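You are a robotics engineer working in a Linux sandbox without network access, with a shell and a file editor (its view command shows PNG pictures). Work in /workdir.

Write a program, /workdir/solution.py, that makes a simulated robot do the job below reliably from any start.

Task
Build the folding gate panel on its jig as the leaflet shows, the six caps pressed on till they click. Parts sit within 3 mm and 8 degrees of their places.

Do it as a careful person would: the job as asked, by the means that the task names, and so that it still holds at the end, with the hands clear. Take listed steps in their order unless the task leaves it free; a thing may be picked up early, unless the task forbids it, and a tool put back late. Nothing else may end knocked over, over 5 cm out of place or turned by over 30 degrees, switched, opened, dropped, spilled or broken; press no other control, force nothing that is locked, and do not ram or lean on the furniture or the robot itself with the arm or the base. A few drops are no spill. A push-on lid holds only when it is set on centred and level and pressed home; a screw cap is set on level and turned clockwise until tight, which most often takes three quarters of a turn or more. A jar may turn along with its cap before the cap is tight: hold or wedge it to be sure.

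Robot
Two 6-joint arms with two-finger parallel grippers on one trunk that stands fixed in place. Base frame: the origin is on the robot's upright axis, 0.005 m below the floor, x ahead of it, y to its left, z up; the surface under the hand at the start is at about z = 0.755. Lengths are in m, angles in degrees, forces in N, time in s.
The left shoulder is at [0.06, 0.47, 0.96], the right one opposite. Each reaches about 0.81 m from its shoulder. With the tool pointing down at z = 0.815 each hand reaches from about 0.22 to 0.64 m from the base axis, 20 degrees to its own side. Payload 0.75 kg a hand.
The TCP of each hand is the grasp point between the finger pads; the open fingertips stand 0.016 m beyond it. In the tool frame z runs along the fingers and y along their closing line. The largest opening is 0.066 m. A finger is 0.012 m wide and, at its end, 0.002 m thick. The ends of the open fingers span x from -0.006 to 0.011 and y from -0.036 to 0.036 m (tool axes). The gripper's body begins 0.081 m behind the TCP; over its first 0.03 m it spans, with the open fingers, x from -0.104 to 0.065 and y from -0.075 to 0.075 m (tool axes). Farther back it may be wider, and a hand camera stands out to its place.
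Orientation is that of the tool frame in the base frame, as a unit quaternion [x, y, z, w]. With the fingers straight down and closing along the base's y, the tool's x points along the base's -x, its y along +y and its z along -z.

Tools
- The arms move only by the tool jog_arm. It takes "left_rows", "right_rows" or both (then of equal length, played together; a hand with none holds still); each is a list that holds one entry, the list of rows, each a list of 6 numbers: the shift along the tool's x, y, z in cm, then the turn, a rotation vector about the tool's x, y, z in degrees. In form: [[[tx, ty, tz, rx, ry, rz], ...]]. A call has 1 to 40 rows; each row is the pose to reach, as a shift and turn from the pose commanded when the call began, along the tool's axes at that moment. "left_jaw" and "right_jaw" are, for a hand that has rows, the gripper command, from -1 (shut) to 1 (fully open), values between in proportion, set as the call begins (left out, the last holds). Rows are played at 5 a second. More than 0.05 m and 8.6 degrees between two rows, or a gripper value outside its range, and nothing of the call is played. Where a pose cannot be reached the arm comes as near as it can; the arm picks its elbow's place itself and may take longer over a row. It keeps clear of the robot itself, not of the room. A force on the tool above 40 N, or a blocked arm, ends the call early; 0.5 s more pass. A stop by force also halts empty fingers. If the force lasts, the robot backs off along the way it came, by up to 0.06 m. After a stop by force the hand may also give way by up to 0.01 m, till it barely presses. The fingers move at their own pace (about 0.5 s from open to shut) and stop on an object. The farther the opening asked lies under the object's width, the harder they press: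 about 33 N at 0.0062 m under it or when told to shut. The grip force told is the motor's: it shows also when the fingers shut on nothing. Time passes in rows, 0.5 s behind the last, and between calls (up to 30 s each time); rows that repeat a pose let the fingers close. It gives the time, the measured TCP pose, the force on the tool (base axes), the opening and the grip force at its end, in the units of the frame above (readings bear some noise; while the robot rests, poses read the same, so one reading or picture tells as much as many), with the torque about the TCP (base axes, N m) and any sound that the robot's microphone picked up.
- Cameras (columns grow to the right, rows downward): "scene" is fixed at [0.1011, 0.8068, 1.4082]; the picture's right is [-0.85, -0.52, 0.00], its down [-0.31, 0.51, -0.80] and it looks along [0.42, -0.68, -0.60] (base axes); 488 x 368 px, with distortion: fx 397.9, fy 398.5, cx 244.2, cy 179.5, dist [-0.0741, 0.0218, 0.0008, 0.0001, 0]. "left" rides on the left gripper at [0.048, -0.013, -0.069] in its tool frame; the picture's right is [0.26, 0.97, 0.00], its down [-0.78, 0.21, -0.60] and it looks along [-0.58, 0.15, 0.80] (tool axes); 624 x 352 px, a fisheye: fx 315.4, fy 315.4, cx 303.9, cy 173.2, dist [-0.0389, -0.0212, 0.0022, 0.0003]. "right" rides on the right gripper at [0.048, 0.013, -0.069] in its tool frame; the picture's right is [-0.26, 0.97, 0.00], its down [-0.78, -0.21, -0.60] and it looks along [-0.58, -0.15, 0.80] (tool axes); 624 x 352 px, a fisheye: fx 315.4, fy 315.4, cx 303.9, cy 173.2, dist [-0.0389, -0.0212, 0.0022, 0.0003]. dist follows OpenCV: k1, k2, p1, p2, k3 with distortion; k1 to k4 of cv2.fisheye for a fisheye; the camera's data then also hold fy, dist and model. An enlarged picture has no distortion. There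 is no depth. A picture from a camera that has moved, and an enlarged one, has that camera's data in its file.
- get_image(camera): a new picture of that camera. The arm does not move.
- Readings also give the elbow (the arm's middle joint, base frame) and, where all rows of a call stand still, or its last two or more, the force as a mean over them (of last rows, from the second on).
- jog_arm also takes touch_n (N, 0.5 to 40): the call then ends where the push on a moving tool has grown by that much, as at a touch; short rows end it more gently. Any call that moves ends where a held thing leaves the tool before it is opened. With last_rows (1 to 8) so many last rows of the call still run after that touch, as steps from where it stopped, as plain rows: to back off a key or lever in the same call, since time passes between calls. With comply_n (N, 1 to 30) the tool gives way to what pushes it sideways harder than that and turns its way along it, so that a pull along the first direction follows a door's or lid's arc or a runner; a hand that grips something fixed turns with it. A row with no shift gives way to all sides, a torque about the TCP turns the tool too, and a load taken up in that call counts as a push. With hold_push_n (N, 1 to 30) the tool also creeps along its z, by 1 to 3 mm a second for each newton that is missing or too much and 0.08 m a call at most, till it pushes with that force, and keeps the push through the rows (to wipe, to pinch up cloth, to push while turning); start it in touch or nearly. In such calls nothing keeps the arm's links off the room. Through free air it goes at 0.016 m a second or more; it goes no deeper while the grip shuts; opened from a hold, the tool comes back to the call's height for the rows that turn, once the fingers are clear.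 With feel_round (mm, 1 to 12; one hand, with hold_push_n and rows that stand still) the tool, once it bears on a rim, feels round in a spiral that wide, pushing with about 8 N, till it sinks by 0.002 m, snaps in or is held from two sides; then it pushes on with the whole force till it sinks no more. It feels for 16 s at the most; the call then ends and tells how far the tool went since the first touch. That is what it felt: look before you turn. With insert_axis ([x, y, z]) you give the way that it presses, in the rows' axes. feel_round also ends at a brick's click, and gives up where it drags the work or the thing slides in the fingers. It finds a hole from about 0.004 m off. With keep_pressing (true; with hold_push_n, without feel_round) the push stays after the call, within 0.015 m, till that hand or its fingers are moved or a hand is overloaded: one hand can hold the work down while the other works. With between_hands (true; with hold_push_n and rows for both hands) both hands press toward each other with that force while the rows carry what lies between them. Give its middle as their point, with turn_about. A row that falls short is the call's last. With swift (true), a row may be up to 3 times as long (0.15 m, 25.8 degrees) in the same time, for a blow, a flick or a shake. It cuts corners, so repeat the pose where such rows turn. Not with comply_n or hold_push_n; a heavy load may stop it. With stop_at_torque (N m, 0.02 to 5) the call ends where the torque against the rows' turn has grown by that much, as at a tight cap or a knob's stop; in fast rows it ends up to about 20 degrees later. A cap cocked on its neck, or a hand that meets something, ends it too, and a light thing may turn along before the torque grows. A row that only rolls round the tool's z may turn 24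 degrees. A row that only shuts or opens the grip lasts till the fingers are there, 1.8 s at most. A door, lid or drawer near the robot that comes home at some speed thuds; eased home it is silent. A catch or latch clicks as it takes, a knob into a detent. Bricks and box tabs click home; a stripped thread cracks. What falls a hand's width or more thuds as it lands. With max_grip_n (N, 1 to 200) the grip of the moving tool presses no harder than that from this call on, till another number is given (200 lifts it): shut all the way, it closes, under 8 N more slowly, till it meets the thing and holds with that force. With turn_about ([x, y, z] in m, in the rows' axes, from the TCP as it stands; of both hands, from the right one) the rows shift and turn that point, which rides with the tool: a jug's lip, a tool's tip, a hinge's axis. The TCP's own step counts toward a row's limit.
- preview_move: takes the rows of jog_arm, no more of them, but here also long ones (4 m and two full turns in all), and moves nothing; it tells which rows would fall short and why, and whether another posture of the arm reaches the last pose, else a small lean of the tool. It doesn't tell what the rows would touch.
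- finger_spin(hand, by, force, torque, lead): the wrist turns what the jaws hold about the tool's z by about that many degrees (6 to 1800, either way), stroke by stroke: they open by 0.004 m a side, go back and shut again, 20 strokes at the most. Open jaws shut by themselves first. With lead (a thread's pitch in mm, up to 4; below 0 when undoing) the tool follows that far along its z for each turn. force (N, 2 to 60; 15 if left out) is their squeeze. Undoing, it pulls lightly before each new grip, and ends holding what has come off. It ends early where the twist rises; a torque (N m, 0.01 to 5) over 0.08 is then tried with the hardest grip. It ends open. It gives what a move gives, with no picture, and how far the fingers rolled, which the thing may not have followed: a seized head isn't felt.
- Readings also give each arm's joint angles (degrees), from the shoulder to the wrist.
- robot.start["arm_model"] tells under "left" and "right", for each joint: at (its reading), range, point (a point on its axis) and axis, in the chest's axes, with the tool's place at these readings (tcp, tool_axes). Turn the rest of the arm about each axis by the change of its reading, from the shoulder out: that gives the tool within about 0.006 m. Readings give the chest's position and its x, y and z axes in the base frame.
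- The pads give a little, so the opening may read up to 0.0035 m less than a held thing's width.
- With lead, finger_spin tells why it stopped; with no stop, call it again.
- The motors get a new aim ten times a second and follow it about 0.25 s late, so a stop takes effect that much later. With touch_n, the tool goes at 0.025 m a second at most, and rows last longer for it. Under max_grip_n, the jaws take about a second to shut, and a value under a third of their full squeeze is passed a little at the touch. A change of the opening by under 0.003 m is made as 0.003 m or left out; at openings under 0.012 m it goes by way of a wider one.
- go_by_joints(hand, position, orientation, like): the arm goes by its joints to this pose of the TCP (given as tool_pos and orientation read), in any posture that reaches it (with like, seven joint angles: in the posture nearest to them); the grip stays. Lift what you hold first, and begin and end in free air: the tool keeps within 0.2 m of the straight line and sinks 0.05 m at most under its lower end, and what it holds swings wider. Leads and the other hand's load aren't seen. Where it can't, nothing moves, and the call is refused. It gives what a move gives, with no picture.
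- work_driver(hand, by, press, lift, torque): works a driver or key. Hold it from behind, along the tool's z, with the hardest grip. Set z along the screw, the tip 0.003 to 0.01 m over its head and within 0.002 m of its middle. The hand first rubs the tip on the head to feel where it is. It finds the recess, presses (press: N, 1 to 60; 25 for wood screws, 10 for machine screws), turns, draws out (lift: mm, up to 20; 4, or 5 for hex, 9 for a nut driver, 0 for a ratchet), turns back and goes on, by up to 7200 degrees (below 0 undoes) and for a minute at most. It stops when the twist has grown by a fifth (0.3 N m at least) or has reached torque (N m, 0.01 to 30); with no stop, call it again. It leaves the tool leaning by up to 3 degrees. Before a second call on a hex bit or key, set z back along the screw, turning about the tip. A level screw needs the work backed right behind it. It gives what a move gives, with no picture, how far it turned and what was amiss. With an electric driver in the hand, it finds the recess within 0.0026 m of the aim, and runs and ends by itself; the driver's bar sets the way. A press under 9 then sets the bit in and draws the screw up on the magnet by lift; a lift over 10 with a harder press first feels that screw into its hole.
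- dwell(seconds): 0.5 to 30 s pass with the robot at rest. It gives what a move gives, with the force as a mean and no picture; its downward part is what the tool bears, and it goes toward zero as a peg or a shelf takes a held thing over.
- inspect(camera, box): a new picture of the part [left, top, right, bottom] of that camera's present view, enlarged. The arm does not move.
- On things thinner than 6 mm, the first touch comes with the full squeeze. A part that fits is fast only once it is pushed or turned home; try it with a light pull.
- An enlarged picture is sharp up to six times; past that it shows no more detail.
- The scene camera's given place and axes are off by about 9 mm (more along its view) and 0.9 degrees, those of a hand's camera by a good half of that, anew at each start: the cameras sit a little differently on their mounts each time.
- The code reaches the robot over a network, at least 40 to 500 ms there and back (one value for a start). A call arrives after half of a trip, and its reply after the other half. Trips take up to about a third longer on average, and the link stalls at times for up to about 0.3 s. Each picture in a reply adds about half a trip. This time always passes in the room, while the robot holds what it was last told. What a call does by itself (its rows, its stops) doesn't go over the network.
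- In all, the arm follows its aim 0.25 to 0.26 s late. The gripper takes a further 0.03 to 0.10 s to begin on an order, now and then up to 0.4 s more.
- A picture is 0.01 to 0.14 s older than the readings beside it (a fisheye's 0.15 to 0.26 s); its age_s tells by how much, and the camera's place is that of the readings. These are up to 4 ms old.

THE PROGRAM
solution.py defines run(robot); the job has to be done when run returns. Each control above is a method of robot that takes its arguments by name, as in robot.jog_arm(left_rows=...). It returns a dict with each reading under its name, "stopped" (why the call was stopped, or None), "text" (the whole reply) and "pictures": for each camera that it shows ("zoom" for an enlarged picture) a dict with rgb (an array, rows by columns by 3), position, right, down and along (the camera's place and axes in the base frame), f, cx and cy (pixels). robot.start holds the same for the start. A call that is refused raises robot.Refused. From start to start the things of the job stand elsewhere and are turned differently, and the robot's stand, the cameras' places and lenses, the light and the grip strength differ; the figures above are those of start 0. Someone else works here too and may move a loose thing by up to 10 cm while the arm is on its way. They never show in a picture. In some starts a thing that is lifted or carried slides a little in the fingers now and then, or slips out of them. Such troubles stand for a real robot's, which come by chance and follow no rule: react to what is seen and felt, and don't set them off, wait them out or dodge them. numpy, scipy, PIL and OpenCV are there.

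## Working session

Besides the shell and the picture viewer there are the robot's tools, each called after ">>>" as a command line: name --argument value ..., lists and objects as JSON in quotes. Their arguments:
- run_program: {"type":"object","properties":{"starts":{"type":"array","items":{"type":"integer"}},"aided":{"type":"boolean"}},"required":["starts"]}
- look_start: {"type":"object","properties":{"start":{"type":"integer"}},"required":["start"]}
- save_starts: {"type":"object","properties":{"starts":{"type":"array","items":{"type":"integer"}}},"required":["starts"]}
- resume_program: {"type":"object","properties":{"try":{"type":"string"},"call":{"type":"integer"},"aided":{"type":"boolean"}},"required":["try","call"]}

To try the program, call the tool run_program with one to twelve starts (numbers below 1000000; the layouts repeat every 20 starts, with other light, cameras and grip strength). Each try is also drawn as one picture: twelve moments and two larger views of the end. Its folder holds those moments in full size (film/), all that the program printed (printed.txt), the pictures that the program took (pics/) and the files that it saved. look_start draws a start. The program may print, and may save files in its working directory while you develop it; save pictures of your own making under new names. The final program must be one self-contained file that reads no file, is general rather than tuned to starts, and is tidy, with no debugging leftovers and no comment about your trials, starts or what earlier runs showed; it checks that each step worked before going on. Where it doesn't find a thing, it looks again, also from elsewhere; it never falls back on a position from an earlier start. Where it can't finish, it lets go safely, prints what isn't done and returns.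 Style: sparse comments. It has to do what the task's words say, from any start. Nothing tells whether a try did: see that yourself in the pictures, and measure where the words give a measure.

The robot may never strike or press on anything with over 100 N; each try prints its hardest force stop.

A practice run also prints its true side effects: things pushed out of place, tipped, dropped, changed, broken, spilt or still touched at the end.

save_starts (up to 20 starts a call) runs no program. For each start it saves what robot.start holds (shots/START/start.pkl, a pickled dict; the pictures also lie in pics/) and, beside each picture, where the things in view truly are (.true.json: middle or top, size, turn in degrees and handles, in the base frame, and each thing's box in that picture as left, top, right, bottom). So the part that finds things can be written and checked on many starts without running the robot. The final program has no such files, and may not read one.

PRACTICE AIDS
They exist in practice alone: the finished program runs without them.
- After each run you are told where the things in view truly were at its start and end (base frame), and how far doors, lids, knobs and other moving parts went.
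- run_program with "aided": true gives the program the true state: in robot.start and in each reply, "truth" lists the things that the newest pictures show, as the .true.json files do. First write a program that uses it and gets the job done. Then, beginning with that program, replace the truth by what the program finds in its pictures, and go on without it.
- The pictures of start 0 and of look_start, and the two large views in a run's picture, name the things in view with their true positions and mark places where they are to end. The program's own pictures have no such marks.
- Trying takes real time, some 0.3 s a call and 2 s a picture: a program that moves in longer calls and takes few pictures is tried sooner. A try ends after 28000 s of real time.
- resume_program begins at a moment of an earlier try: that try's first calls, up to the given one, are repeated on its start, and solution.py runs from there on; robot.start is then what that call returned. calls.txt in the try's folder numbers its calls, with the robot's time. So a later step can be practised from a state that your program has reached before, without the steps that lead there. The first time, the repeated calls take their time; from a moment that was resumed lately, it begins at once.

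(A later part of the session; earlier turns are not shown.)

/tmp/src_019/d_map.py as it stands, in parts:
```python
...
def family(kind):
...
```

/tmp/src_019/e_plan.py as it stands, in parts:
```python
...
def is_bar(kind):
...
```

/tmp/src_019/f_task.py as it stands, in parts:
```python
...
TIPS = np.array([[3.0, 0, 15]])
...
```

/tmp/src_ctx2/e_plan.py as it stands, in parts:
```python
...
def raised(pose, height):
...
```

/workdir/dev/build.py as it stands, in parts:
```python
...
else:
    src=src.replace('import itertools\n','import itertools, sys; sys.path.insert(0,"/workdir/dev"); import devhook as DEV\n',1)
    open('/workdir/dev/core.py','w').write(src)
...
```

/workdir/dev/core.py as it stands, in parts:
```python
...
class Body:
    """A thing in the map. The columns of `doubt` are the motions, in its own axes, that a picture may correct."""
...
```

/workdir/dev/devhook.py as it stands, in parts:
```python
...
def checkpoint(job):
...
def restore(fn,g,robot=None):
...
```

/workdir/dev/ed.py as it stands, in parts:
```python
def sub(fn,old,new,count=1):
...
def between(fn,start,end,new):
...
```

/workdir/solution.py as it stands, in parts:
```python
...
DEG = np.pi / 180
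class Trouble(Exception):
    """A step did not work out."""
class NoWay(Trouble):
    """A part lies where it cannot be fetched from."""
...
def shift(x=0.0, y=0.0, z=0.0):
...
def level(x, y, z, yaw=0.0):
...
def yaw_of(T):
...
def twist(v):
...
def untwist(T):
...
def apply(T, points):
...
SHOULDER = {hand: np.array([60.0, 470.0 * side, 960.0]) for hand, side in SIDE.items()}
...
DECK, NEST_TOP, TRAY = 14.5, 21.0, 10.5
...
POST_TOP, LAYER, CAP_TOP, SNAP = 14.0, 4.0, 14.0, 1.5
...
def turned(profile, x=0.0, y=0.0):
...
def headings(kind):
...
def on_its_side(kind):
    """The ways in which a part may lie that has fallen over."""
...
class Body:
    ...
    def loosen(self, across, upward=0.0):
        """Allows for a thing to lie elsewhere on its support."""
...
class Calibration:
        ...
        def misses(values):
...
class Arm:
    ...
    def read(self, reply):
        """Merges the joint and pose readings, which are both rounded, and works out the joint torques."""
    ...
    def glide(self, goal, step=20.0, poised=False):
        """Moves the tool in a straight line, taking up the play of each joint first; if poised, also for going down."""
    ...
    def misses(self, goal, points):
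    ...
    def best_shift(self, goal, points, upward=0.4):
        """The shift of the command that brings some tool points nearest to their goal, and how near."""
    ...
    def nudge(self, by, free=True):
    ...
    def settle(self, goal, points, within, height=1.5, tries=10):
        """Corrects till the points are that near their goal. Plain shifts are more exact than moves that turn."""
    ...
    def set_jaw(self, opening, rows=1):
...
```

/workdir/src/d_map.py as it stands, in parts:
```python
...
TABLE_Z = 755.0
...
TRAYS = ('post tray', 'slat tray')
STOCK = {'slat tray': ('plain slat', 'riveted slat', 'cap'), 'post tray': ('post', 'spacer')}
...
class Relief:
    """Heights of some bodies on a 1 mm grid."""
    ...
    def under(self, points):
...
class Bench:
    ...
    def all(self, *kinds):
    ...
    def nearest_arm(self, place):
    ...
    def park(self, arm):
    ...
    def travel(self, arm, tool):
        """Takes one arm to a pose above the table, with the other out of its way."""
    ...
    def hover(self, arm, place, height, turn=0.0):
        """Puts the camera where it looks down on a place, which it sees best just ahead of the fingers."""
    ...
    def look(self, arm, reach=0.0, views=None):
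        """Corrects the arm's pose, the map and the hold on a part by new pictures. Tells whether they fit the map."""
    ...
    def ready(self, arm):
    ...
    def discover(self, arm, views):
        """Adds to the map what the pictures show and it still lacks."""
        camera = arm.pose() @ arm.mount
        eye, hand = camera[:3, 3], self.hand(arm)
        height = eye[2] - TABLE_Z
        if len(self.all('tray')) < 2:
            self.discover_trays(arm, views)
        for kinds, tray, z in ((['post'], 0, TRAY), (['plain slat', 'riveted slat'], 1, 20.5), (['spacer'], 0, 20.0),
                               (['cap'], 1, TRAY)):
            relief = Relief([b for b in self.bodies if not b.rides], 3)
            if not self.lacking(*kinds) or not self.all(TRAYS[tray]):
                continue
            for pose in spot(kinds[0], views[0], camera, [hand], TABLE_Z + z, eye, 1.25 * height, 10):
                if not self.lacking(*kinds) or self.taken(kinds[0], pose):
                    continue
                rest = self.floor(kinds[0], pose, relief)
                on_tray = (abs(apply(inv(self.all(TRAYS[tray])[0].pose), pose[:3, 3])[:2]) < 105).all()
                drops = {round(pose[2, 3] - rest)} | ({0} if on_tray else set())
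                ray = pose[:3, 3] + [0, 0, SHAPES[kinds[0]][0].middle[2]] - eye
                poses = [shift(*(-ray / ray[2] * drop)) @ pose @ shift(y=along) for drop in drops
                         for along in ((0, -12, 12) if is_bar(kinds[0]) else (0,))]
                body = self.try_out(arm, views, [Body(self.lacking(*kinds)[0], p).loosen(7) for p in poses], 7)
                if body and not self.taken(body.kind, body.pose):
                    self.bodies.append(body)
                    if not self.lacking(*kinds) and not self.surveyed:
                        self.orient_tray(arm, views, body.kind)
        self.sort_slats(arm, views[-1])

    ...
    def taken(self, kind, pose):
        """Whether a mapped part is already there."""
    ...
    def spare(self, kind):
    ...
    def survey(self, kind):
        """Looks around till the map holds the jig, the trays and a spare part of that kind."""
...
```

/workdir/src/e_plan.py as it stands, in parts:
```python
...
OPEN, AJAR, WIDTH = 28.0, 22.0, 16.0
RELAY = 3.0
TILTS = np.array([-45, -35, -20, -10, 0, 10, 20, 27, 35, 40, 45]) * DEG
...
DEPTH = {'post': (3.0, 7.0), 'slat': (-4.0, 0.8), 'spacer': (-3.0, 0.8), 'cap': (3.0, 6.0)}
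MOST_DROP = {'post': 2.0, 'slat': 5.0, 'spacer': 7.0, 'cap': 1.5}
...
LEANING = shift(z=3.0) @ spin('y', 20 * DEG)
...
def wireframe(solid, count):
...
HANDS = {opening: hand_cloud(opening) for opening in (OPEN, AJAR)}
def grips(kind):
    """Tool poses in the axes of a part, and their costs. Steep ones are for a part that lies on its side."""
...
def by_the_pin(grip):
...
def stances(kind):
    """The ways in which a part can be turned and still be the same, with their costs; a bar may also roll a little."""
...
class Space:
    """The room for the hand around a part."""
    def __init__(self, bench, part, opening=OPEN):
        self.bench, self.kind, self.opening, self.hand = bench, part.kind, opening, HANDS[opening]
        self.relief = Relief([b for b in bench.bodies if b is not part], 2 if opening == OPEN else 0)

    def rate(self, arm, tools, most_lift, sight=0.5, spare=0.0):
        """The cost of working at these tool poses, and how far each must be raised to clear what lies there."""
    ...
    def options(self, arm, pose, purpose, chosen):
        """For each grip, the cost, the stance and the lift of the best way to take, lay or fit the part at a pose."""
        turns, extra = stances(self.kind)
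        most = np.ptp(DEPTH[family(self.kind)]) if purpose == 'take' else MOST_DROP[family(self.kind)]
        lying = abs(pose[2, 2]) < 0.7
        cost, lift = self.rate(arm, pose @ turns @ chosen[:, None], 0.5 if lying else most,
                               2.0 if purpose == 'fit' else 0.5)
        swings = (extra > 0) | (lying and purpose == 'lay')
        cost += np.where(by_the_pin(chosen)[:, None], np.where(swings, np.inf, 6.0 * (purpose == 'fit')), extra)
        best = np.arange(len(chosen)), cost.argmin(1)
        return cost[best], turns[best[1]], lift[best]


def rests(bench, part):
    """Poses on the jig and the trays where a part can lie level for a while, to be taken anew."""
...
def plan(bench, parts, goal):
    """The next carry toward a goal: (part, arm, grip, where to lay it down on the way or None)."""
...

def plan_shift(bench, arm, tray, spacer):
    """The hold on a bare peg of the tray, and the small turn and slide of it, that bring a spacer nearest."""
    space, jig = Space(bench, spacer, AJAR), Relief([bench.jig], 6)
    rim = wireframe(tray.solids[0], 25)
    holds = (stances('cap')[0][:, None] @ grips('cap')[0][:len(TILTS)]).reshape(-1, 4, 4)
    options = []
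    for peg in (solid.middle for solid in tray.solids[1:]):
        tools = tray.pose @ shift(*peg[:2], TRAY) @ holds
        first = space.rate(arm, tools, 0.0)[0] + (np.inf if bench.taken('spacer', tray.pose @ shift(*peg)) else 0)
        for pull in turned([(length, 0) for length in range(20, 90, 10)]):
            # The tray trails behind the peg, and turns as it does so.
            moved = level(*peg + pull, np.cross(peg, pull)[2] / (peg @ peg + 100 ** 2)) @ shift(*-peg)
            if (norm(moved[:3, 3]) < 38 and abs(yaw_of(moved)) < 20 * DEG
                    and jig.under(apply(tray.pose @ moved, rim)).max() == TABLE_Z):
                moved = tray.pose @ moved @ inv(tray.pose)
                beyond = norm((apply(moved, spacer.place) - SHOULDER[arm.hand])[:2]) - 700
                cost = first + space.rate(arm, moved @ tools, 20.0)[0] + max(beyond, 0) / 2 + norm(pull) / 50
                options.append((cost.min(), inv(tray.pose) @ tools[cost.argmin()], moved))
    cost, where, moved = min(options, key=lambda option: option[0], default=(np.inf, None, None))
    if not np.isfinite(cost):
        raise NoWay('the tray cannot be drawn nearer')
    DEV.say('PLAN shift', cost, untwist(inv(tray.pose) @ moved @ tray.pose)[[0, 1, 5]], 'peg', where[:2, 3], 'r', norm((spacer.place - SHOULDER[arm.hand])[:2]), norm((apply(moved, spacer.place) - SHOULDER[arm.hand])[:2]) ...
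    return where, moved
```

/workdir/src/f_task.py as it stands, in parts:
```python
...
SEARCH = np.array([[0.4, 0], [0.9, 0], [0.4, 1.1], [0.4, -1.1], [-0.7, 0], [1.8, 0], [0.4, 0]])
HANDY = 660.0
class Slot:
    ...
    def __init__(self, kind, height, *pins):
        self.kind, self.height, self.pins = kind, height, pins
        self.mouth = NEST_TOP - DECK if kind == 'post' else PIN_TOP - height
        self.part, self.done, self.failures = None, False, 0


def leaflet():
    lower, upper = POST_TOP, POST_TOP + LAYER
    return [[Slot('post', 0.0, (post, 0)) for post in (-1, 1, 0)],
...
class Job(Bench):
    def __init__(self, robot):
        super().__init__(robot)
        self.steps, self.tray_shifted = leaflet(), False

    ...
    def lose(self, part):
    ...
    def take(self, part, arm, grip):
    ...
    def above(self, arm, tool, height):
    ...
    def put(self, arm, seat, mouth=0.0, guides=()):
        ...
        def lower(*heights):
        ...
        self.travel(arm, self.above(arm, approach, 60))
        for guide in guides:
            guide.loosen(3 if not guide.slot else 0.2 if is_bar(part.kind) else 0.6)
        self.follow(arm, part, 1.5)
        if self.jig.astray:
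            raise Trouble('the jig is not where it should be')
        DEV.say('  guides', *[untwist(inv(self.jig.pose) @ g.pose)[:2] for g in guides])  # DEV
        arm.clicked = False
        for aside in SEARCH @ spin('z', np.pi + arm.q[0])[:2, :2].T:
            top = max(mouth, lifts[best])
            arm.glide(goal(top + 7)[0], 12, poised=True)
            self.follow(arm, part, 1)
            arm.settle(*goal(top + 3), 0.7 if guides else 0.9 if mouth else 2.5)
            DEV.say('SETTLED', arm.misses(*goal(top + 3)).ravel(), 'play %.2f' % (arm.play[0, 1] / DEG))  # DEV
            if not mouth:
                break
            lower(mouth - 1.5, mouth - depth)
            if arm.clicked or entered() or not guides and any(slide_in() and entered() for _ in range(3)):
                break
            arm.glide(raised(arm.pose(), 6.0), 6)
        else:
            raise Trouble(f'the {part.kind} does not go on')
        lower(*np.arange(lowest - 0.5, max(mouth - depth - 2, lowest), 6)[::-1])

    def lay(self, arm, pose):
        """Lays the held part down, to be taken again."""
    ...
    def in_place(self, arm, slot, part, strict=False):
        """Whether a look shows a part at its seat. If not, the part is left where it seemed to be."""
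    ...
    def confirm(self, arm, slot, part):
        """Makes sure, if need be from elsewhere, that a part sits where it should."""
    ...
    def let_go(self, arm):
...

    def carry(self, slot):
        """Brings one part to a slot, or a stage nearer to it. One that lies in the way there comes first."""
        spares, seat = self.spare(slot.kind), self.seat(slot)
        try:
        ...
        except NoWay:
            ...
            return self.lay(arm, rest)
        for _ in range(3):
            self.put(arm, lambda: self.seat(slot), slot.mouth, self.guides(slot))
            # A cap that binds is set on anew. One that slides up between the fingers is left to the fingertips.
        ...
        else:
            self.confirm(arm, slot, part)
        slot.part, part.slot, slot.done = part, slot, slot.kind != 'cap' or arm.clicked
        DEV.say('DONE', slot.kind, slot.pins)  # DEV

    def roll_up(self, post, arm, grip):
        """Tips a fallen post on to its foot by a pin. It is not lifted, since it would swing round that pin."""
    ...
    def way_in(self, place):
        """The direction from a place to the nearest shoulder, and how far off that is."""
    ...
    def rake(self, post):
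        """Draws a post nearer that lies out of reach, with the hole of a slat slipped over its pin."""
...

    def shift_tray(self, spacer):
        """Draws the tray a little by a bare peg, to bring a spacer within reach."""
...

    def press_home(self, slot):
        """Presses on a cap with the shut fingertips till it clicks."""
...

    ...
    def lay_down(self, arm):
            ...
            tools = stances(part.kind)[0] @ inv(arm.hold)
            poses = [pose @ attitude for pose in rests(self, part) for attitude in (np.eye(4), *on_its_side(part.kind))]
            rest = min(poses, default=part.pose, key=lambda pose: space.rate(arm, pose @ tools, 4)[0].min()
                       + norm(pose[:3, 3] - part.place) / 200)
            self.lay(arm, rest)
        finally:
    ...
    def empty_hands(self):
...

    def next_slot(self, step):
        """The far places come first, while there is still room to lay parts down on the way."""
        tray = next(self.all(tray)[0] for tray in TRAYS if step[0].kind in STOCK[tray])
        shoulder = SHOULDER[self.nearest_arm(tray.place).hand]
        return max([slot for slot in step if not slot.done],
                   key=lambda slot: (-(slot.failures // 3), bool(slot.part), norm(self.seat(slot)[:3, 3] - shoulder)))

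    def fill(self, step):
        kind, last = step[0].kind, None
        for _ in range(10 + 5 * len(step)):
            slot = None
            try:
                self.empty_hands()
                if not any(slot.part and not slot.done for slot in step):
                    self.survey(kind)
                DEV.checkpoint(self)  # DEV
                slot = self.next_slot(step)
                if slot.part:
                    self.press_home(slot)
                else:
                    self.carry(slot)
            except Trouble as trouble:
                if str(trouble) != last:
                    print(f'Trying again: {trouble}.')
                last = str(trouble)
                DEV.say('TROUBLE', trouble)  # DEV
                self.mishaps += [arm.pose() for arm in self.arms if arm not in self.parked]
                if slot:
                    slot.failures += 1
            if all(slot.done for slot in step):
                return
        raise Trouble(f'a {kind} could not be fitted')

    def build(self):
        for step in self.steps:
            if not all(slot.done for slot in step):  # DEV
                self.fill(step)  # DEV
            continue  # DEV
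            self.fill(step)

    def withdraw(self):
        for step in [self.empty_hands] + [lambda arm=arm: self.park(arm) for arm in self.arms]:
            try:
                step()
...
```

```bash
cd /workdir && cp -r src /tmp/src_032 && cat > /tmp/e.py <<'E'
import sys; sys.path.insert(0,'/workdir/dev')
from ed import *
sub('d_map.py',"drops = {round(pose[2, 3] - rest)}","drops = {round(pose[2, 3] - rest, 1)}")
sub('e_plan.py',"self.bench, self.kind, self.opening, self.hand = bench, part.kind, opening, HANDS[opening]","self.bench, self.part, self.opening, self.hand = bench, part, opening, HANDS[opening]")
sub('e_plan.py',"""        turns, extra = stances(self.kind)
        most = np.ptp(DEPTH[family(self.kind)]) if purpose == 'take' else MOST_DROP[family(self.kind)]
""","""        kind = family(self.part.kind)
        turns, extra = stances(kind)
        most = np.ptp(DEPTH[kind]) if purpose == 'take' else MOST_DROP[kind]
""")
s=open('/workdir/src/e_plan.py').read()
s=s[:s.index('def plan_shift')]+'''def tray_moves(bench, arm, tray, spacer):
    """The small moves by a bare peg that bring a spacer nearer: (peg, motion in the tray's axes, cost)."""
    shoulder, place = apply(inv(tray.pose), [SHOULDER[arm.hand], spacer.place])
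    pegs = [solid.middle for solid in tray.solids[1:] if not bench.taken('spacer', tray.pose @ shift(*solid.middle))]
    for peg, pull in itertools.product(pegs, turned([(length, 0) for length in range(20, 90, 10)])):
        # The tray trails behind the peg, and turns as it does so.
        moved = level(*peg + pull, np.cross(peg, pull)[2] / (peg @ peg + 100 ** 2)) @ shift(*-peg)
        before, after = norm(([place, apply(moved, place)] - shoulder)[:, :2], axis=1)
        if norm(moved[:3, 3]) < 38 and abs(yaw_of(moved)) < 20 * DEG and after < before - 15:
            yield peg, moved, max(after - 700, 0) / 2 + norm(pull) / 50


def plan_drag(bench, arm, tray, moves):
    """The best of some moves of a tray that keep it off the jig: (peg, motion, tool pose in the tray's axes)."""
    space, jig, rim = Space(bench, None, AJAR), Relief([bench.jig], 6), wireframe(tray.solids[0], 25)
    holds = (stances('cap')[0][:, None] @ grips('cap')[0][:len(TILTS)]).reshape(-1, 4, 4)
    least, best = np.inf, None
    for peg, moved, extra in sorted(moves, key=lambda move: move[2]):
        if extra < least and jig.under(apply(tray.pose @ moved, rim)).max() == TABLE_Z:
            tools = shift(*peg[:2], TRAY) @ holds
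            cost = extra + space.rate(arm, tray.pose @ tools, 0)[0] + space.rate(arm, tray.pose @ moved @ tools, 20)[0]
            if cost.min() < least:
                least, best = cost.min(), (peg, moved, tools[cost.argmin()])
    if not best:
        raise NoWay('the tray cannot be moved')
    DEV.say('PLAN shift', least, untwist(best[1])[[0, 1, 5]], 'peg', best[0])  # DEV
    return best
'''
open('/workdir/src/e_plan.py','w').write(s)
F='f_task.py'
sub(F,"self.steps, self.tray_shifted = leaflet(), False","self.steps, self.drags = leaflet(), []")
between(F,"    def shift_tray(self, spacer):","    def press_home",'''    def drag(self, arm, tray, where, moved):
        """Moves the tray by one of its pegs."""
        arm.jaw = 50.0
        self.travel(arm, self.above(arm, tray.pose @ where, 60))
        tray.loosen(2)
        if not self.look(arm, 5) or tray.astray:
            raise Trouble('the tray is not where it should be')
        arm.jaw = OPEN
        for goal in raised(tray.pose @ where, np.array([14.0, 0.0])):
            arm.glide(raised(goal, 2.0), 8, poised=True)
            arm.settle(goal, TIPS, 1.5)
        arm.set_jaw(0.0, rows=2)
        if not 8 < arm.opening < 14:
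            raise Trouble('the fingers missed the peg')
        hold = inv(tray.pose) @ arm.pose()
        goal = tray.pose @ moved @ hold
        arm.glide(goal, 5)
        DEV.say('  DRAG', arm.misses(goal, TIPS)[0], arm.opening)  # DEV
        arm.nudge(arm.best_shift(goal, TIPS)[0], free=False)
        DEV.say('  DRAG', arm.misses(goal, TIPS)[0], arm.opening)  # DEV
        arm.glide(arm.pose())
        pose = arm.pose() @ inv(hold)
        tray.pose = level(*pose[:2, 3], TABLE_Z, yaw_of(pose))

    def draw_tray(self, spacer):
        """Draws the tray a little nearer, to bring a spacer within reach."""
        arm, (tray,) = self.nearest_arm(spacer.place), self.all('post tray')
        peg, moved, where = plan_drag(self, arm, tray, tray_moves(self, arm, tray, spacer))
        self.drag(arm, tray, where, moved)
        self.drags.append((arm, peg, untwist(inv(moved))))
        for part in self.spare('spacer'):
            self.lose(part)
        self.let_go(arm)

    def put_tray_back(self):
        while self.drags:
            (arm, peg, back), (tray,) = self.drags[-1], self.all('post tray')
            moves = [(peg, twist(share * back), 60 * (1 - share)) for share in (1.0, 0.8, 0.6)]
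            _, moved, where = plan_drag(self, arm, tray, moves)
            self.drag(arm, tray, where, moved)
            self.drags.pop()
            self.let_go(arm)

''')
between(F,"    def carry(self, slot):","        for _ in range(3):\n            self.put",'''    def fell_into_place(self, slot, part):
        """Whether a loose spacer or cap sits on the very pin that it is wanted on."""
        before, arm = part.pose, self.nearest_arm(part.place)
        if is_bar(part.kind) or part.toppled or norm((part.place - self.seat(slot)[:3, 3])[:2]) > 8:
            return False
        self.ready(arm)
        self.hover(arm, part.place, 200)
        if self.in_place(arm, slot, part):
            return True
        part.pose = before
        return False

    def check_beneath(self, arm, slot):
        """Makes sure that a spacer is still there before it is covered."""
        for below in itertools.chain(*self.steps):
            if below.kind == 'spacer' and below.pins[0] in slot.pins and below.height + LAYER == slot.height:
                self.hover(arm, below.part.place, 200, -0.4)
                self.confirm(arm, below, below.part)

    def bring_in_reach(self, kind):
        """Fetches a part from farther off than the arms reach. Tells whether it could try."""
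        far = sorted((p for p in self.spare(kind) if self.way_in(p.place)[1] > HANDY + 50 and not p.toppled),
                     key=lambda p: self.way_in(p.place)[1])
        if far and kind == 'post':
            self.rake(far[0])
            return True
        self.daring = 2 * DEG
        if far and kind == 'spacer' and len(self.drags) < 3:
            self.draw_tray(far[-1])
            return True
        return False

    def carry(self, slot):
        """Brings one part to a slot, or a stage nearer to it. One that lies in the way there comes first."""
        spares, seat = self.spare(slot.kind), self.seat(slot)
        spares = [part for part in spares if norm(part.place - seat[:3, 3]) < 25] or spares
        if self.fell_into_place(slot, spares[0]):
            return slot.fill(spares[0])
        try:
            part, arm, grip, rest = plan(self, spares, seat)
        except NoWay:
            if self.bring_in_reach(slot.kind):
                return
            for part in spares:
                self.lose(part)
            raise
        if arm.seen_at is None:
            return self.ready(arm)
        if part.toppled and by_the_pin(grip):
            return self.roll_up(part, arm, grip)
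        if rest is None:
            self.check_beneath(arm, slot)
        self.take(part, arm, grip)
        if rest is not None:
            return self.lay(arm, rest)
''')
sub(F,"        slot.part, part.slot, slot.done = part, slot, slot.kind != 'cap' or arm.clicked\n","        slot.fill(part, arm.clicked)\n")
sub(F,"""        self.part, self.done, self.failures = None, False, 0
""","""        self.part, self.done, self.failures = None, False, 0

    def fill(self, part, clicked=False):
        self.part, part.slot, self.done = part, self, self.kind != 'cap' or clicked
""")
between(F,"    def next_slot(self, step):","    def withdraw",'''    def next_slot(self, step):
        """Caps go on the loose spacers first, and far places come while there is room to lay parts down on the way."""
        tray = next(self.all(tray)[0] for tray in TRAYS if step[0].kind in STOCK[tray])
        shoulder = SHOULDER[self.nearest_arm(tray.place).hand]
        loose = [slot.pins for slot in self.steps[-2]]
        return max([slot for slot in step if not slot.done],
                   key=lambda slot: (-(slot.failures // 3), bool(slot.part), slot.pins in loose,
                                     norm(self.seat(slot)[:3, 3] - shoulder)))

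    def work_on(self, step):
        self.empty_hands()
        if not any(slot.part and not slot.done for slot in step):
            self.survey(step[0].kind)
        DEV.checkpoint(self)  # DEV
        slot = self.next_slot(step)
        try:
            if slot.part:
                self.press_home(slot)
            else:
                self.carry(slot)
        except Trouble:
            slot.failures += 1
            raise

    def build(self):
        """Always works on the first step of the leaflet that is not done."""
        tries, last = [10 + 5 * len(step) for step in self.steps], None
        while to_do := [k for k, step in enumerate(self.steps) if not all(slot.done for slot in step)]:
            step = self.steps[to_do[0]]
            if not tries[to_do[0]]:
                raise Trouble(f'a {step[0].kind} could not be fitted')
            tries[to_do[0]] -= 1
            try:
                self.work_on(step)
            except Trouble as trouble:
                if str(trouble) != last:
                    print(f'Trying again: {trouble}.')
                last = str(trouble)
                DEV.say('TROUBLE', trouble)  # DEV
                self.mishaps += [arm.pose() for arm in self.arms if arm not in self.parked]

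''')
sub(F,"""        for step in [self.empty_hands] + [lambda arm=arm: self.park(arm) for arm in self.arms]:
""","""        parking = [lambda arm=arm: self.park(arm) for arm in self.arms]
        for step in [self.empty_hands, self.put_tray_back] * 3 + [self.empty_hands] + parking:
""")
sub(F,"""            poses = [pose @ attitude for pose in rests(self, part) for attitude in (np.eye(4), *on_its_side(part.kind))]
            rest = min(poses, default=part.pose, key=lambda pose: space.rate(arm, pose @ tools, 4)[0].min()
                       + norm(pose[:3, 3] - part.place) / 200)
""","""            attitudes = headings(part.kind) @ LEANING if part.kind == 'spacer' else on_its_side(part.kind)
            poses = [pose @ attitude for pose in rests(self, part) for attitude in (np.eye(4), *attitudes)]
            rest = min(poses, default=part.pose, key=lambda pose: space.rate(arm, pose @ tools, 4)[0].min()
                       + norm(pose[:3, 3] - part.place) / 200 + RELAY * (pose[2, 2] < 0.99))
""")
sub(F,"for aside in SEARCH @ spin","for aside in (SEARCH + [0.4 * (not is_bar(part.kind)), 0]) @ spin")
sub(F,"lower(mouth - 1.5, mouth - depth)","lower(*[mouth + 0.5][is_bar(part.kind):], mouth - 1.8, mouth - depth)")
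E
python /tmp/e.py && python dev/build.py dev && python dev/undef.py solution.py; cat dev/build.py
```

```text
unused [] []
import sys,glob,re
src=''.join(open(f).read() for f in sorted(glob.glob('/workdir/src/[a-y]_*.py')))
if len(sys.argv)>1 and sys.argv[1]=='final':
    out='\n'.join(l for l in src.split('\n') if not l.endswith('# DEV'))
    open('/workdir/solution.py','w').write(out)
else:
    src=src.replace('import itertools\n','import itertools, sys; sys.path.insert(0,"/workdir/dev"); import devhook as DEV\n',1)
    open('/workdir/dev/core.py','w').write(src)
    if len(sys.argv)>1 and sys.argv[1]!='core':
        extra=open(sys.argv[1]).read() if sys.argv[1]!='dev' else ''
        open('/workdir/solution.py','w').write(src+'\n'+extra+'\nrun=DEV.wrap(run,globals())\n')
```

```bash
cd /workdir && cat > /tmp/q.py <<'E'
import sys; sys.path.insert(0,'/workdir/dev')
from plansim import *
import core,glob
j=DEV.restore('/workdir/runs/032_start118/cp/658.pkl',vars(core)); j.daring=2*DEG
tray=j.all('post tray')[0]; home=tray.pose; arm=j.arms[1]
j.bodies.append(Body('spacer',tray.pose@shift(75,90,20))); D=[]
for i in range(3):
    t=time.time(); far=max(j.spare('spacer'),key=lambda b:j.way_in(b.place)[1])
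    if j.way_in(far.place)[1]<738: break
    peg,moved,where=plan_drag(j,arm,tray,tray_moves(j,arm,tray,far)); W=tray.pose@moved@inv(tray.pose); D.append((peg,untwist(inv(moved))))
    for b in j.spare('spacer')+[tray]: b.pose=W@b.pose
    print([round(j.way_in(b.place)[1]) for b in j.spare('spacer')],untwist(inv(home)@tray.pose),time.time()-t)
for b in j.spare('spacer'): j.bodies.remove(b)
for peg,back in D[::-1]:
    _,moved,where=plan_drag(j,arm,tray,[(peg, twist(share * back), 60 * (1 - share)) for share in (1.0, 0.8, 0.6)]); tray.pose=tray.pose@moved
print(untwist(inv(home)@tray.pose))
E
python /tmp/q.py
```

```text
[-1 0s] PLAN shift 37.76 [ -2.7  -34.96  -0.28] peg [ 75.   -90.    15.25]
[736, 772] [ -2.7  -34.96   0.     0.     0.    -0.28] 0.07355976104736328
[-1 0s] PLAN shift 11.32 [  8.53 -34.1   -0.22] peg [ 75.   -30.    15.25]
[696, 718] [ -3.77 -70.1    0.     0.     0.    -0.5 ] 0.04396414756774902
[-1 0s] PLAN shift 1.44 [-15.88  31.36   0.22] peg [ 75.   -30.    15.25]
[-1 0s] PLAN shift 0.5 [-6.9  34.38  0.28] peg [ 75.   -90.    15.25]
[-0.  0.  0.  0.  0. -0.]
```

>>> run_program --starts '[100,106,118,45,102,103,108,109]' --aided true

```text
start 100: the program ran to its end; ended at 1867 s after 941 calls; force stops 0; side effects: none; picture: runs/033_start100/film.png
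truly, at the start (base frame, m): gate jig middle [0.495, 0.057, 0.761], turned 5.0 degrees; gate post middle [0.518, 0.382, 0.777], turned -62.0 degrees; gate post middle [0.495, 0.425, 0.777], turned -62.0 degrees; gate post middle [0.472, 0.467, 0.777], turned -62.0 degrees; riveted slat middle [0.558, -0.192, 0.777], turned -82.0 degrees; plain slat middle [0.553, -0.152, 0.774], turned -82.0 degrees; riveted slat middle [0.569, -0.273, 0.777], turned -82.0 degrees; plain slat middle [0.564, -0.233, 0.774], turned -82.0 degrees; brass spacer middle [0.467, 0.287, 0.773], turned -62.0 degrees; brass spacer middle [0.52, 0.315, 0.773], turned -62.0 degrees; brass spacer middle [0.573, 0.344, 0.773], turned -62.0 degrees; brass spacer middle [0.626, 0.372, 0.773], turned -62.0 degrees; press cap middle [0.463, -0.354, 0.769], turned 174.0 degrees; press cap middle [0.514, -0.337, 0.769], turned 8.0 degrees; press cap middle [0.548, -0.319, 0.769], turned 51.0 degrees; press cap middle [0.587, -0.315, 0.769], turned -26.0 degrees
truly, at the end (base frame, m): gate jig middle [0.496, 0.057, 0.761], turned 5.0 degrees; gate post middle [0.371, 0.045, 0.78], turned 5.0 degrees; gate post middle [0.496, 0.057, 0.78], turned 5.0 degrees; gate post middle [0.62, 0.068, 0.78], turned 5.0 degrees; riveted slat middle [0.558, 0.062, 0.784], turned -31.0 degrees; plain slat middle [0.557, 0.062, 0.785], turned -139.0 degrees; riveted slat middle [0.434, 0.051, 0.784], turned -31.0 degrees; plain slat middle [0.434, 0.051, 0.785], turned -138.0 degrees; brass spacer middle [0.612, 0.152, 0.785], turned 178.0 degrees; brass spacer middle [0.627, -0.017, 0.781], turned -121.0 degrees; brass spacer middle [0.363, 0.129, 0.781], turned -63.0 degrees; brass spacer middle [0.379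, -0.039, 0.785], turned -103.0 degrees; press cap middle [0.504, -0.028, 0.794], turned -107.0 degrees; press cap middle [0.612, 0.152, 0.794], turned 46.0 degrees; press cap middle [0.379, -0.04, 0.794], turned 112.0 degrees; press cap middle [0.488, 0.141, 0.794], turned 26.0 degrees
Trying again: the cap is not where it should be.
The panel is built and all six caps have clicked.
real 2552 s cpu 93 s

start 106: the program ran to its end; ended at 1829 s after 942 calls; force stops 0; side effects: none; picture: runs/033_start106/film.png
truly, at the start (base frame, m): gate jig middle [0.523, 0.059, 0.767], turned -80.0 degrees; gate post middle [0.485, 0.393, 0.783], turned -105.0 degrees; gate post middle [0.498, 0.439, 0.783], turned -105.0 degrees; gate post middle [0.51, 0.486, 0.783], turned -105.0 degrees; riveted slat middle [0.547, -0.175, 0.783], turned -83.0 degrees; plain slat middle [0.542, -0.135, 0.78], turned -83.0 degrees; riveted slat middle [0.557, -0.257, 0.783], turned -83.0 degrees; plain slat middle [0.552, -0.216, 0.78], turned -83.0 degrees; brass spacer middle [0.383, 0.358, 0.779], turned -105.0 degrees; brass spacer middle [0.441, 0.342, 0.779], turned -105.0 degrees; brass spacer middle [0.499, 0.327, 0.779], turned -105.0 degrees; brass spacer middle [0.557, 0.312, 0.779], turned -105.0 degrees; press cap middle [0.46, -0.325, 0.774], turned 7.0 degrees; press cap middle [0.502, -0.32, 0.774], turned 7.0 degrees; press cap middle [0.543, -0.315, 0.774], turned 7.0 degrees; press cap middle [0.585, -0.31, 0.774], turned 7.0 degrees
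truly, at the end (base frame, m): gate jig middle [0.523, 0.059, 0.767], turned -80.0 degrees; gate post middle [0.501, 0.182, 0.786], turned -80.0 degrees; gate post middle [0.522, 0.058, 0.786], turned 100.0 degrees; gate post middle [0.544, -0.064, 0.786], turned 100.0 degrees; riveted slat middle [0.512, 0.12, 0.79], turned 63.0 degrees; plain slat middle [0.511, 0.12, 0.791], turned -44.0 degrees; riveted slat middle [0.533, -0.002, 0.79], turned 64.0 degrees; plain slat middle [0.534, -0.003, 0.791], turned -44.0 degrees; brass spacer middle [0.461, -0.078, 0.787], turned 112.0 degrees; brass spacer middle [0.628, -0.049, 0.791], turned -104.0 degrees; press cap middle [0.417, 0.168, 0.8], turned 97.0 degrees; press cap middle [0.461, -0.078, 0.8], turned 25.0 degrees; press cap middle [0.628, -0.049, 0.8], turned -12.0 degrees; press cap middle [0.585, 0.196, 0.8], turned 87.0 degrees; press cap middle [0.606, 0.073, 0.8], turned 132.0 degrees; press cap middle [0.439, 0.044, 0.8], turned 41.0 degrees
Trying again: the post slipped out.
Trying again: the cap is not where it should be.
The panel is built and all six caps have clicked.
real 2795 s cpu 134 s

start 118: the program ran to its end; ended at 1979 s after 1080 calls; force stops 0; side effects: none; picture: runs/033_start118/film.png
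truly, at the start (base frame, m): gate jig middle [0.605, -0.541, 0.77], turned -132.0 degrees; gate post middle [0.839, -0.312, 0.786], turned -119.0 degrees; gate post middle [0.862, -0.27, 0.786], turned -119.0 degrees; gate post middle [0.885, -0.228, 0.786], turned -119.0 degrees; riveted slat middle [0.424, -0.713, 0.786], turned -132.0 degrees; plain slat middle [0.451, -0.683, 0.783], turned -132.0 degrees; riveted slat middle [0.37, -0.775, 0.786], turned -132.0 degrees; plain slat middle [0.397, -0.744, 0.783], turned -132.0 degrees; brass spacer middle [0.731, -0.321, 0.782], turned -119.0 degrees; brass spacer middle [0.784, -0.35, 0.782], turned -119.0 degrees; brass spacer middle [0.836, -0.379, 0.782], turned -119.0 degrees; brass spacer middle [0.889, -0.408, 0.782], turned -119.0 degrees; press cap middle [0.231, -0.748, 0.777], turned -52.0 degrees; press cap middle [0.285, -0.775, 0.777], turned -42.0 degrees; press cap middle [0.317, -0.802, 0.777], turned -42.0 degrees; press cap middle [0.348, -0.83, 0.777], turned -42.0 degrees
truly, at the end (base frame, m): gate jig middle [0.604, -0.54, 0.77], turned -132.0 degrees; gate post middle [0.687, -0.447, 0.789], turned -132.0 degrees; gate post middle [0.604, -0.54, 0.789], turned -132.0 degrees; gate post middle [0.521, -0.633, 0.789], turned -132.0 degrees; riveted slat middle [0.562, -0.587, 0.793], turned 12.0 degrees; plain slat middle [0.563, -0.587, 0.794], turned 84.0 degrees; riveted slat middle [0.645, -0.494, 0.793], turned 12.0 degrees; plain slat middle [0.646, -0.494, 0.794], turned 85.0 degrees; brass spacer middle [0.458, -0.576, 0.79], turned -75.0 degrees; brass spacer middle [0.624, -0.391, 0.794], turned -161.0 degrees; press cap middle [0.668, -0.597, 0.803], turned 108.0 degrees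; press cap middle [0.584, -0.69, 0.803], turned 2.0 degrees; press cap middle [0.624, -0.39, 0.803], turned -3.0 degrees; press cap middle [0.75, -0.504, 0.803], turned -42.0 degrees; press cap middle [0.541, -0.484, 0.803], turned 43.0 degrees; press cap middle [0.457, -0.576, 0.803], turned -2.0 degrees
Trying again: the cap is not where it should be.
The panel is built and all six caps have clicked.
real 2761 s cpu 71 s

start 45: the program ran to its end; ended at 1730 s after 1011 calls; force stops 0; side effects: none; picture: runs/033_start45/film.png
truly, at the start (base frame, m): gate jig middle [0.602, -0.58, 0.77], turned -65.0 degrees; gate post middle [0.815, -0.37, 0.786], turned -132.0 degrees; gate post middle [0.846, -0.334, 0.786], turned -132.0 degrees; gate post middle [0.878, -0.299, 0.786], turned -132.0 degrees; riveted slat middle [0.434, -0.763, 0.785], turned -133.0 degrees; plain slat middle [0.462, -0.733, 0.782], turned -133.0 degrees; riveted slat middle [0.378, -0.824, 0.785], turned -133.0 degrees; plain slat middle [0.406, -0.793, 0.782], turned -133.0 degrees; brass spacer middle [0.707, -0.355, 0.781], turned -132.0 degrees; brass spacer middle [0.752, -0.395, 0.781], turned -132.0 degrees; brass spacer middle [0.797, -0.435, 0.781], turned -132.0 degrees; brass spacer middle [0.842, -0.475, 0.781], turned -132.0 degrees; press cap middle [0.262, -0.809, 0.777], turned 18.0 degrees; press cap middle [0.294, -0.822, 0.777], turned -43.0 degrees; press cap middle [0.244, -0.764, 0.766], turned 93.0 degrees; press cap middle [0.356, -0.879, 0.777], turned -43.0 degrees
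truly, at the end (base frame, m): gate jig middle [0.602, -0.58, 0.77], turned -65.0 degrees; gate post middle [0.654, -0.693, 0.789], turned 115.0 degrees; gate post middle [0.601, -0.579, 0.789], turned -65.0 degrees; gate post middle [0.548, -0.467, 0.789], turned -65.0 degrees; riveted slat middle [0.575, -0.523, 0.792], turned 79.0 degrees; plain slat middle [0.575, -0.523, 0.793], turned 151.0 degrees; riveted slat middle [0.627, -0.636, 0.792], turned 79.0 degrees; plain slat middle [0.628, -0.635, 0.793], turned 152.0 degrees; brass spacer middle [0.577, -0.729, 0.789], turned -153.0 degrees; brass spacer middle [0.625, -0.43, 0.789], turned -153.0 degrees; brass spacer middle [0.472, -0.503, 0.793], turned -82.0 degrees; press cap middle [0.678, -0.543, 0.802], turned 157.0 degrees; press cap middle [0.731, -0.656, 0.802], turned 68.0 degrees; press cap middle [0.471, -0.503, 0.802], turned 83.0 degrees; press cap middle [0.577, -0.729, 0.802], turned -3.0 degrees; press cap middle [0.625, -0.43, 0.802], turned 157.0 degrees
The panel is built and all six caps have clicked.
real 2826 s cpu 78 s

start 102: the program ran to its end; ended at 1489 s after 864 calls; force stops 0; side effects: none; picture: runs/033_start102/film.png
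truly, at the start (base frame, m): gate jig middle [0.437, -0.125, 0.751], turned 168.0 degrees; gate post middle [0.48, 0.173, 0.767], turned -97.0 degrees; gate post middle [0.485, 0.221, 0.767], turned -97.0 degrees; gate post middle [0.491, 0.268, 0.767], turned -97.0 degrees; riveted slat middle [0.408, -0.391, 0.766], turned -105.0 degrees; plain slat middle [0.419, -0.351, 0.763], turned -105.0 degrees; riveted slat middle [0.386, -0.47, 0.766], turned -105.0 degrees; plain slat middle [0.397, -0.43, 0.763], turned -105.0 degrees; brass spacer middle [0.383, 0.124, 0.762], turned -97.0 degrees; brass spacer middle [0.443, 0.117, 0.762], turned -97.0 degrees; brass spacer middle [0.502, 0.11, 0.762], turned -97.0 degrees; brass spacer middle [0.562, 0.103, 0.762], turned -97.0 degrees; press cap middle [0.27, -0.496, 0.758], turned -15.0 degrees; press cap middle [0.31, -0.492, 0.758], turned -75.0 degrees; press cap middle [0.351, -0.518, 0.758], turned -15.0 degrees; press cap middle [0.391, -0.529, 0.758], turned -15.0 degrees
truly, at the end (base frame, m): gate jig middle [0.438, -0.125, 0.751], turned 168.0 degrees; gate post middle [0.56, -0.151, 0.77], turned 168.0 degrees; gate post middle [0.316, -0.098, 0.77], turned 168.0 degrees; gate post middle [0.438, -0.125, 0.77], turned -12.0 degrees; riveted slat middle [0.377, -0.111, 0.773], turned -49.0 degrees; plain slat middle [0.377, -0.111, 0.774], turned -156.0 degrees; riveted slat middle [0.499, -0.138, 0.773], turned 132.0 degrees; plain slat middle [0.499, -0.137, 0.774], turned -156.0 degrees; brass spacer middle [0.334, -0.015, 0.77], turned -147.0 degrees; brass spacer middle [0.298, -0.181, 0.774], turned -114.0 degrees; press cap middle [0.42, -0.208, 0.784], turned 74.0 degrees; press cap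 middle [0.543, -0.234, 0.784], turned 32.0 degrees; press cap middle [0.298, -0.181, 0.784], turned -25.0 degrees; press cap middle [0.578, -0.068, 0.784], turned 107.0 degrees; press cap middle [0.456, -0.041, 0.784], turned 150.0 degrees; press cap middle [0.335, -0.015, 0.784], turned 53.0 degrees
The panel is built and all six caps have clicked.
real 2279 s cpu 90 s

start 103: the program ran to its end; ended at 1748 s after 895 calls; force stops 0; side effects: none; picture: runs/033_start103/film.png
truly, at the start (base frame, m): gate jig middle [0.533, 0.007, 0.754], turned -84.0 degrees; gate post middle [0.475, 0.312, 0.77], turned -102.0 degrees; gate post middle [0.485, 0.359, 0.77], turned -102.0 degrees; gate post middle [0.495, 0.406, 0.77], turned -102.0 degrees; riveted slat middle [0.538, -0.243, 0.77], turned -84.0 degrees; plain slat middle [0.534, -0.202, 0.767], turned -84.0 degrees; riveted slat middle [0.546, -0.324, 0.77], turned -84.0 degrees; plain slat middle [0.542, -0.284, 0.767], turned -84.0 degrees; brass spacer middle [0.375, 0.271, 0.766], turned -102.0 degrees; brass spacer middle [0.434, 0.259, 0.766], turned -102.0 degrees; brass spacer middle [0.493, 0.247, 0.766], turned -102.0 degrees; brass spacer middle [0.551, 0.235, 0.766], turned -102.0 degrees; press cap middle [0.408, -0.349, 0.751], turned -27.0 degrees; press cap middle [0.437, -0.385, 0.762], turned 80.0 degrees; press cap middle [0.543, -0.357, 0.762], turned 113.0 degrees; press cap middle [0.578, -0.361, 0.762], turned -170.0 degrees
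truly, at the end (base frame, m): gate jig middle [0.533, 0.007, 0.754], turned -84.0 degrees; gate post middle [0.533, 0.007, 0.773], turned -84.0 degrees; gate post middle [0.545, -0.118, 0.773], turned -84.0 degrees; gate post middle [0.521, 0.131, 0.773], turned 96.0 degrees; riveted slat middle [0.538, -0.055, 0.777], turned 59.0 degrees; plain slat middle [0.526, 0.069, 0.778], turned -48.0 degrees; riveted slat middle [0.527, 0.069, 0.777], turned 59.0 degrees; plain slat middle [0.539, -0.055, 0.778], turned -48.0 degrees; brass spacer middle [0.436, 0.123, 0.778], turned -132.0 degrees; brass spacer middle [0.461, -0.126, 0.774], turned 158.0 degrees; brass spacer middle [0.605, 0.139, 0.774], turned -50.0 degrees; brass spacer middle [0.629, -0.109, 0.778], turned -159.0 degrees; press cap middle [0.605, 0.139, 0.787], turned -78.0 degrees; press cap middle [0.436, 0.123, 0.787], turned -174.0 degrees; press cap middle [0.63, -0.109, 0.787], turned 171.0 degrees; press cap middle [0.617, 0.015, 0.787], turned -130.0 degrees
Trying again: the riveted slat slipped out.
The panel is built and all six caps have clicked.
real 2362 s cpu 126 s

start 108: the program ran to its end; ended at 1689 s after 1030 calls; force stops 0; side effects: none; picture: runs/033_start108/film.png
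truly, at the start (base frame, m): gate jig middle [0.59, -0.557, 0.77], turned -132.0 degrees; gate post middle [0.763, -0.284, 0.786], turned -134.0 degrees; gate post middle [0.796, -0.249, 0.786], turned -134.0 degrees; gate post middle [0.829, -0.214, 0.786], turned -134.0 degrees; riveted slat middle [0.408, -0.729, 0.785], turned -132.0 degrees; plain slat middle [0.436, -0.698, 0.782], turned -132.0 degrees; riveted slat middle [0.354, -0.79, 0.785], turned -132.0 degrees; plain slat middle [0.381, -0.759, 0.782], turned -132.0 degrees; brass spacer middle [0.656, -0.264, 0.781], turned -134.0 degrees; brass spacer middle [0.7, -0.306, 0.781], turned -134.0 degrees; brass spacer middle [0.743, -0.348, 0.781], turned -134.0 degrees; brass spacer middle [0.786, -0.389, 0.781], turned -134.0 degrees; press cap middle [0.262, -0.748, 0.777], turned 151.0 degrees; press cap middle [0.269, -0.789, 0.777], turned -42.0 degrees; press cap middle [0.208, -0.746, 0.767], turned -133.0 degrees; press cap middle [0.336, -0.832, 0.777], turned -170.0 degrees
truly, at the end (base frame, m): gate jig middle [0.591, -0.557, 0.77], turned -132.0 degrees; gate post middle [0.59, -0.557, 0.789], turned -132.0 degrees; gate post middle [0.675, -0.465, 0.789], turned 48.0 degrees; gate post middle [0.506, -0.65, 0.789], turned -132.0 degrees; riveted slat middle [0.549, -0.604, 0.792], turned 11.0 degrees; plain slat middle [0.633, -0.511, 0.793], turned -96.0 degrees; riveted slat middle [0.633, -0.511, 0.792], turned 11.0 degrees; plain slat middle [0.549, -0.604, 0.793], turned -96.0 degrees; brass spacer middle [0.738, -0.522, 0.789], turned -174.0 degrees; brass spacer middle [0.443, -0.593, 0.789], turned -134.0 degrees; press cap middle [0.737, -0.522, 0.802], turned 93.0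 degrees; press cap middle [0.612, -0.408, 0.802], turned 87.0 degrees; press cap middle [0.443, -0.593, 0.802], turned 20.0 degrees; press cap middle [0.569, -0.707, 0.802], turned -145.0 degrees; press cap middle [0.653, -0.614, 0.802], turned -12.0 degrees; press cap middle [0.527, -0.5, 0.802], turned 38.0 degrees
Trying again: the post slipped out.
Trying again: the post lies on its side.
Trying again: the right arm cannot reach there.
Trying again: the post is not where it should be.
Trying again: the plain slat slipped out.
Trying again: the spacer is not where it should be.
Trying again: the cap lies another way round.
The panel is built and all six caps have clicked.
real 2356 s cpu 126 s

start 109: the program ran to its end; ended at 1362 s after 865 calls; force stops 0; side effects: none; picture: runs/033_start109/film.png
truly, at the start (base frame, m): gate jig middle [0.568, -0.631, 0.77], turned -136.0 degrees; gate post middle [0.749, -0.38, 0.786], turned -148.0 degrees; gate post middle [0.789, -0.355, 0.786], turned -148.0 degrees; gate post middle [0.83, -0.329, 0.786], turned -148.0 degrees; riveted slat middle [0.375, -0.789, 0.785], turned -136.0 degrees; plain slat middle [0.404, -0.76, 0.782], turned -136.0 degrees; riveted slat middle [0.316, -0.846, 0.785], turned -136.0 degrees; plain slat middle [0.345, -0.817, 0.782], turned -136.0 degrees; brass spacer middle [0.65, -0.337, 0.781], turned -148.0 degrees; brass spacer middle [0.682, -0.387, 0.781], turned -148.0 degrees; brass spacer middle [0.714, -0.438, 0.781], turned -148.0 degrees; brass spacer middle [0.746, -0.489, 0.781], turned -148.0 degrees; press cap middle [0.203, -0.809, 0.777], turned -46.0 degrees; press cap middle [0.286, -0.686, 0.766], turned -144.0 degrees; press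 cap middle [0.261, -0.869, 0.777], turned -46.0 degrees; press cap middle [0.29, -0.9, 0.777], turned -46.0 degrees
truly, at the end (base frame, m): gate jig middle [0.568, -0.631, 0.77], turned -136.0 degrees; gate post middle [0.658, -0.544, 0.789], turned 44.0 degrees; gate post middle [0.569, -0.631, 0.789], turned -136.0 degrees; gate post middle [0.478, -0.717, 0.789], turned -136.0 degrees; riveted slat middle [0.613, -0.588, 0.792], turned 8.0 degrees; plain slat middle [0.523, -0.674, 0.793], turned 80.0 degrees; riveted slat middle [0.523, -0.674, 0.792], turned 8.0 degrees; plain slat middle [0.613, -0.588, 0.793], turned -100.0 degrees; brass spacer middle [0.419, -0.656, 0.789], turned 143.0 degrees; press cap middle [0.599, -0.483, 0.803], turned 94.0 degrees; press cap middle [0.419, -0.656, 0.803], turned -154.0 degrees; press cap middle [0.537, -0.778, 0.803], turned 4.0 degrees; press cap middle [0.717, -0.605, 0.803], turned 45.0 degrees; press cap middle [0.628, -0.692, 0.803], turned 13.0 degrees; press cap middle [0.51, -0.569, 0.803], turned 3.0 degrees
Trying again: the post does not lie as it should.
Trying again: the post slipped out.
Trying again: the cap is not where it should be.
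The panel is built and all six caps have clicked.
real 2058 s cpu 98 s
```

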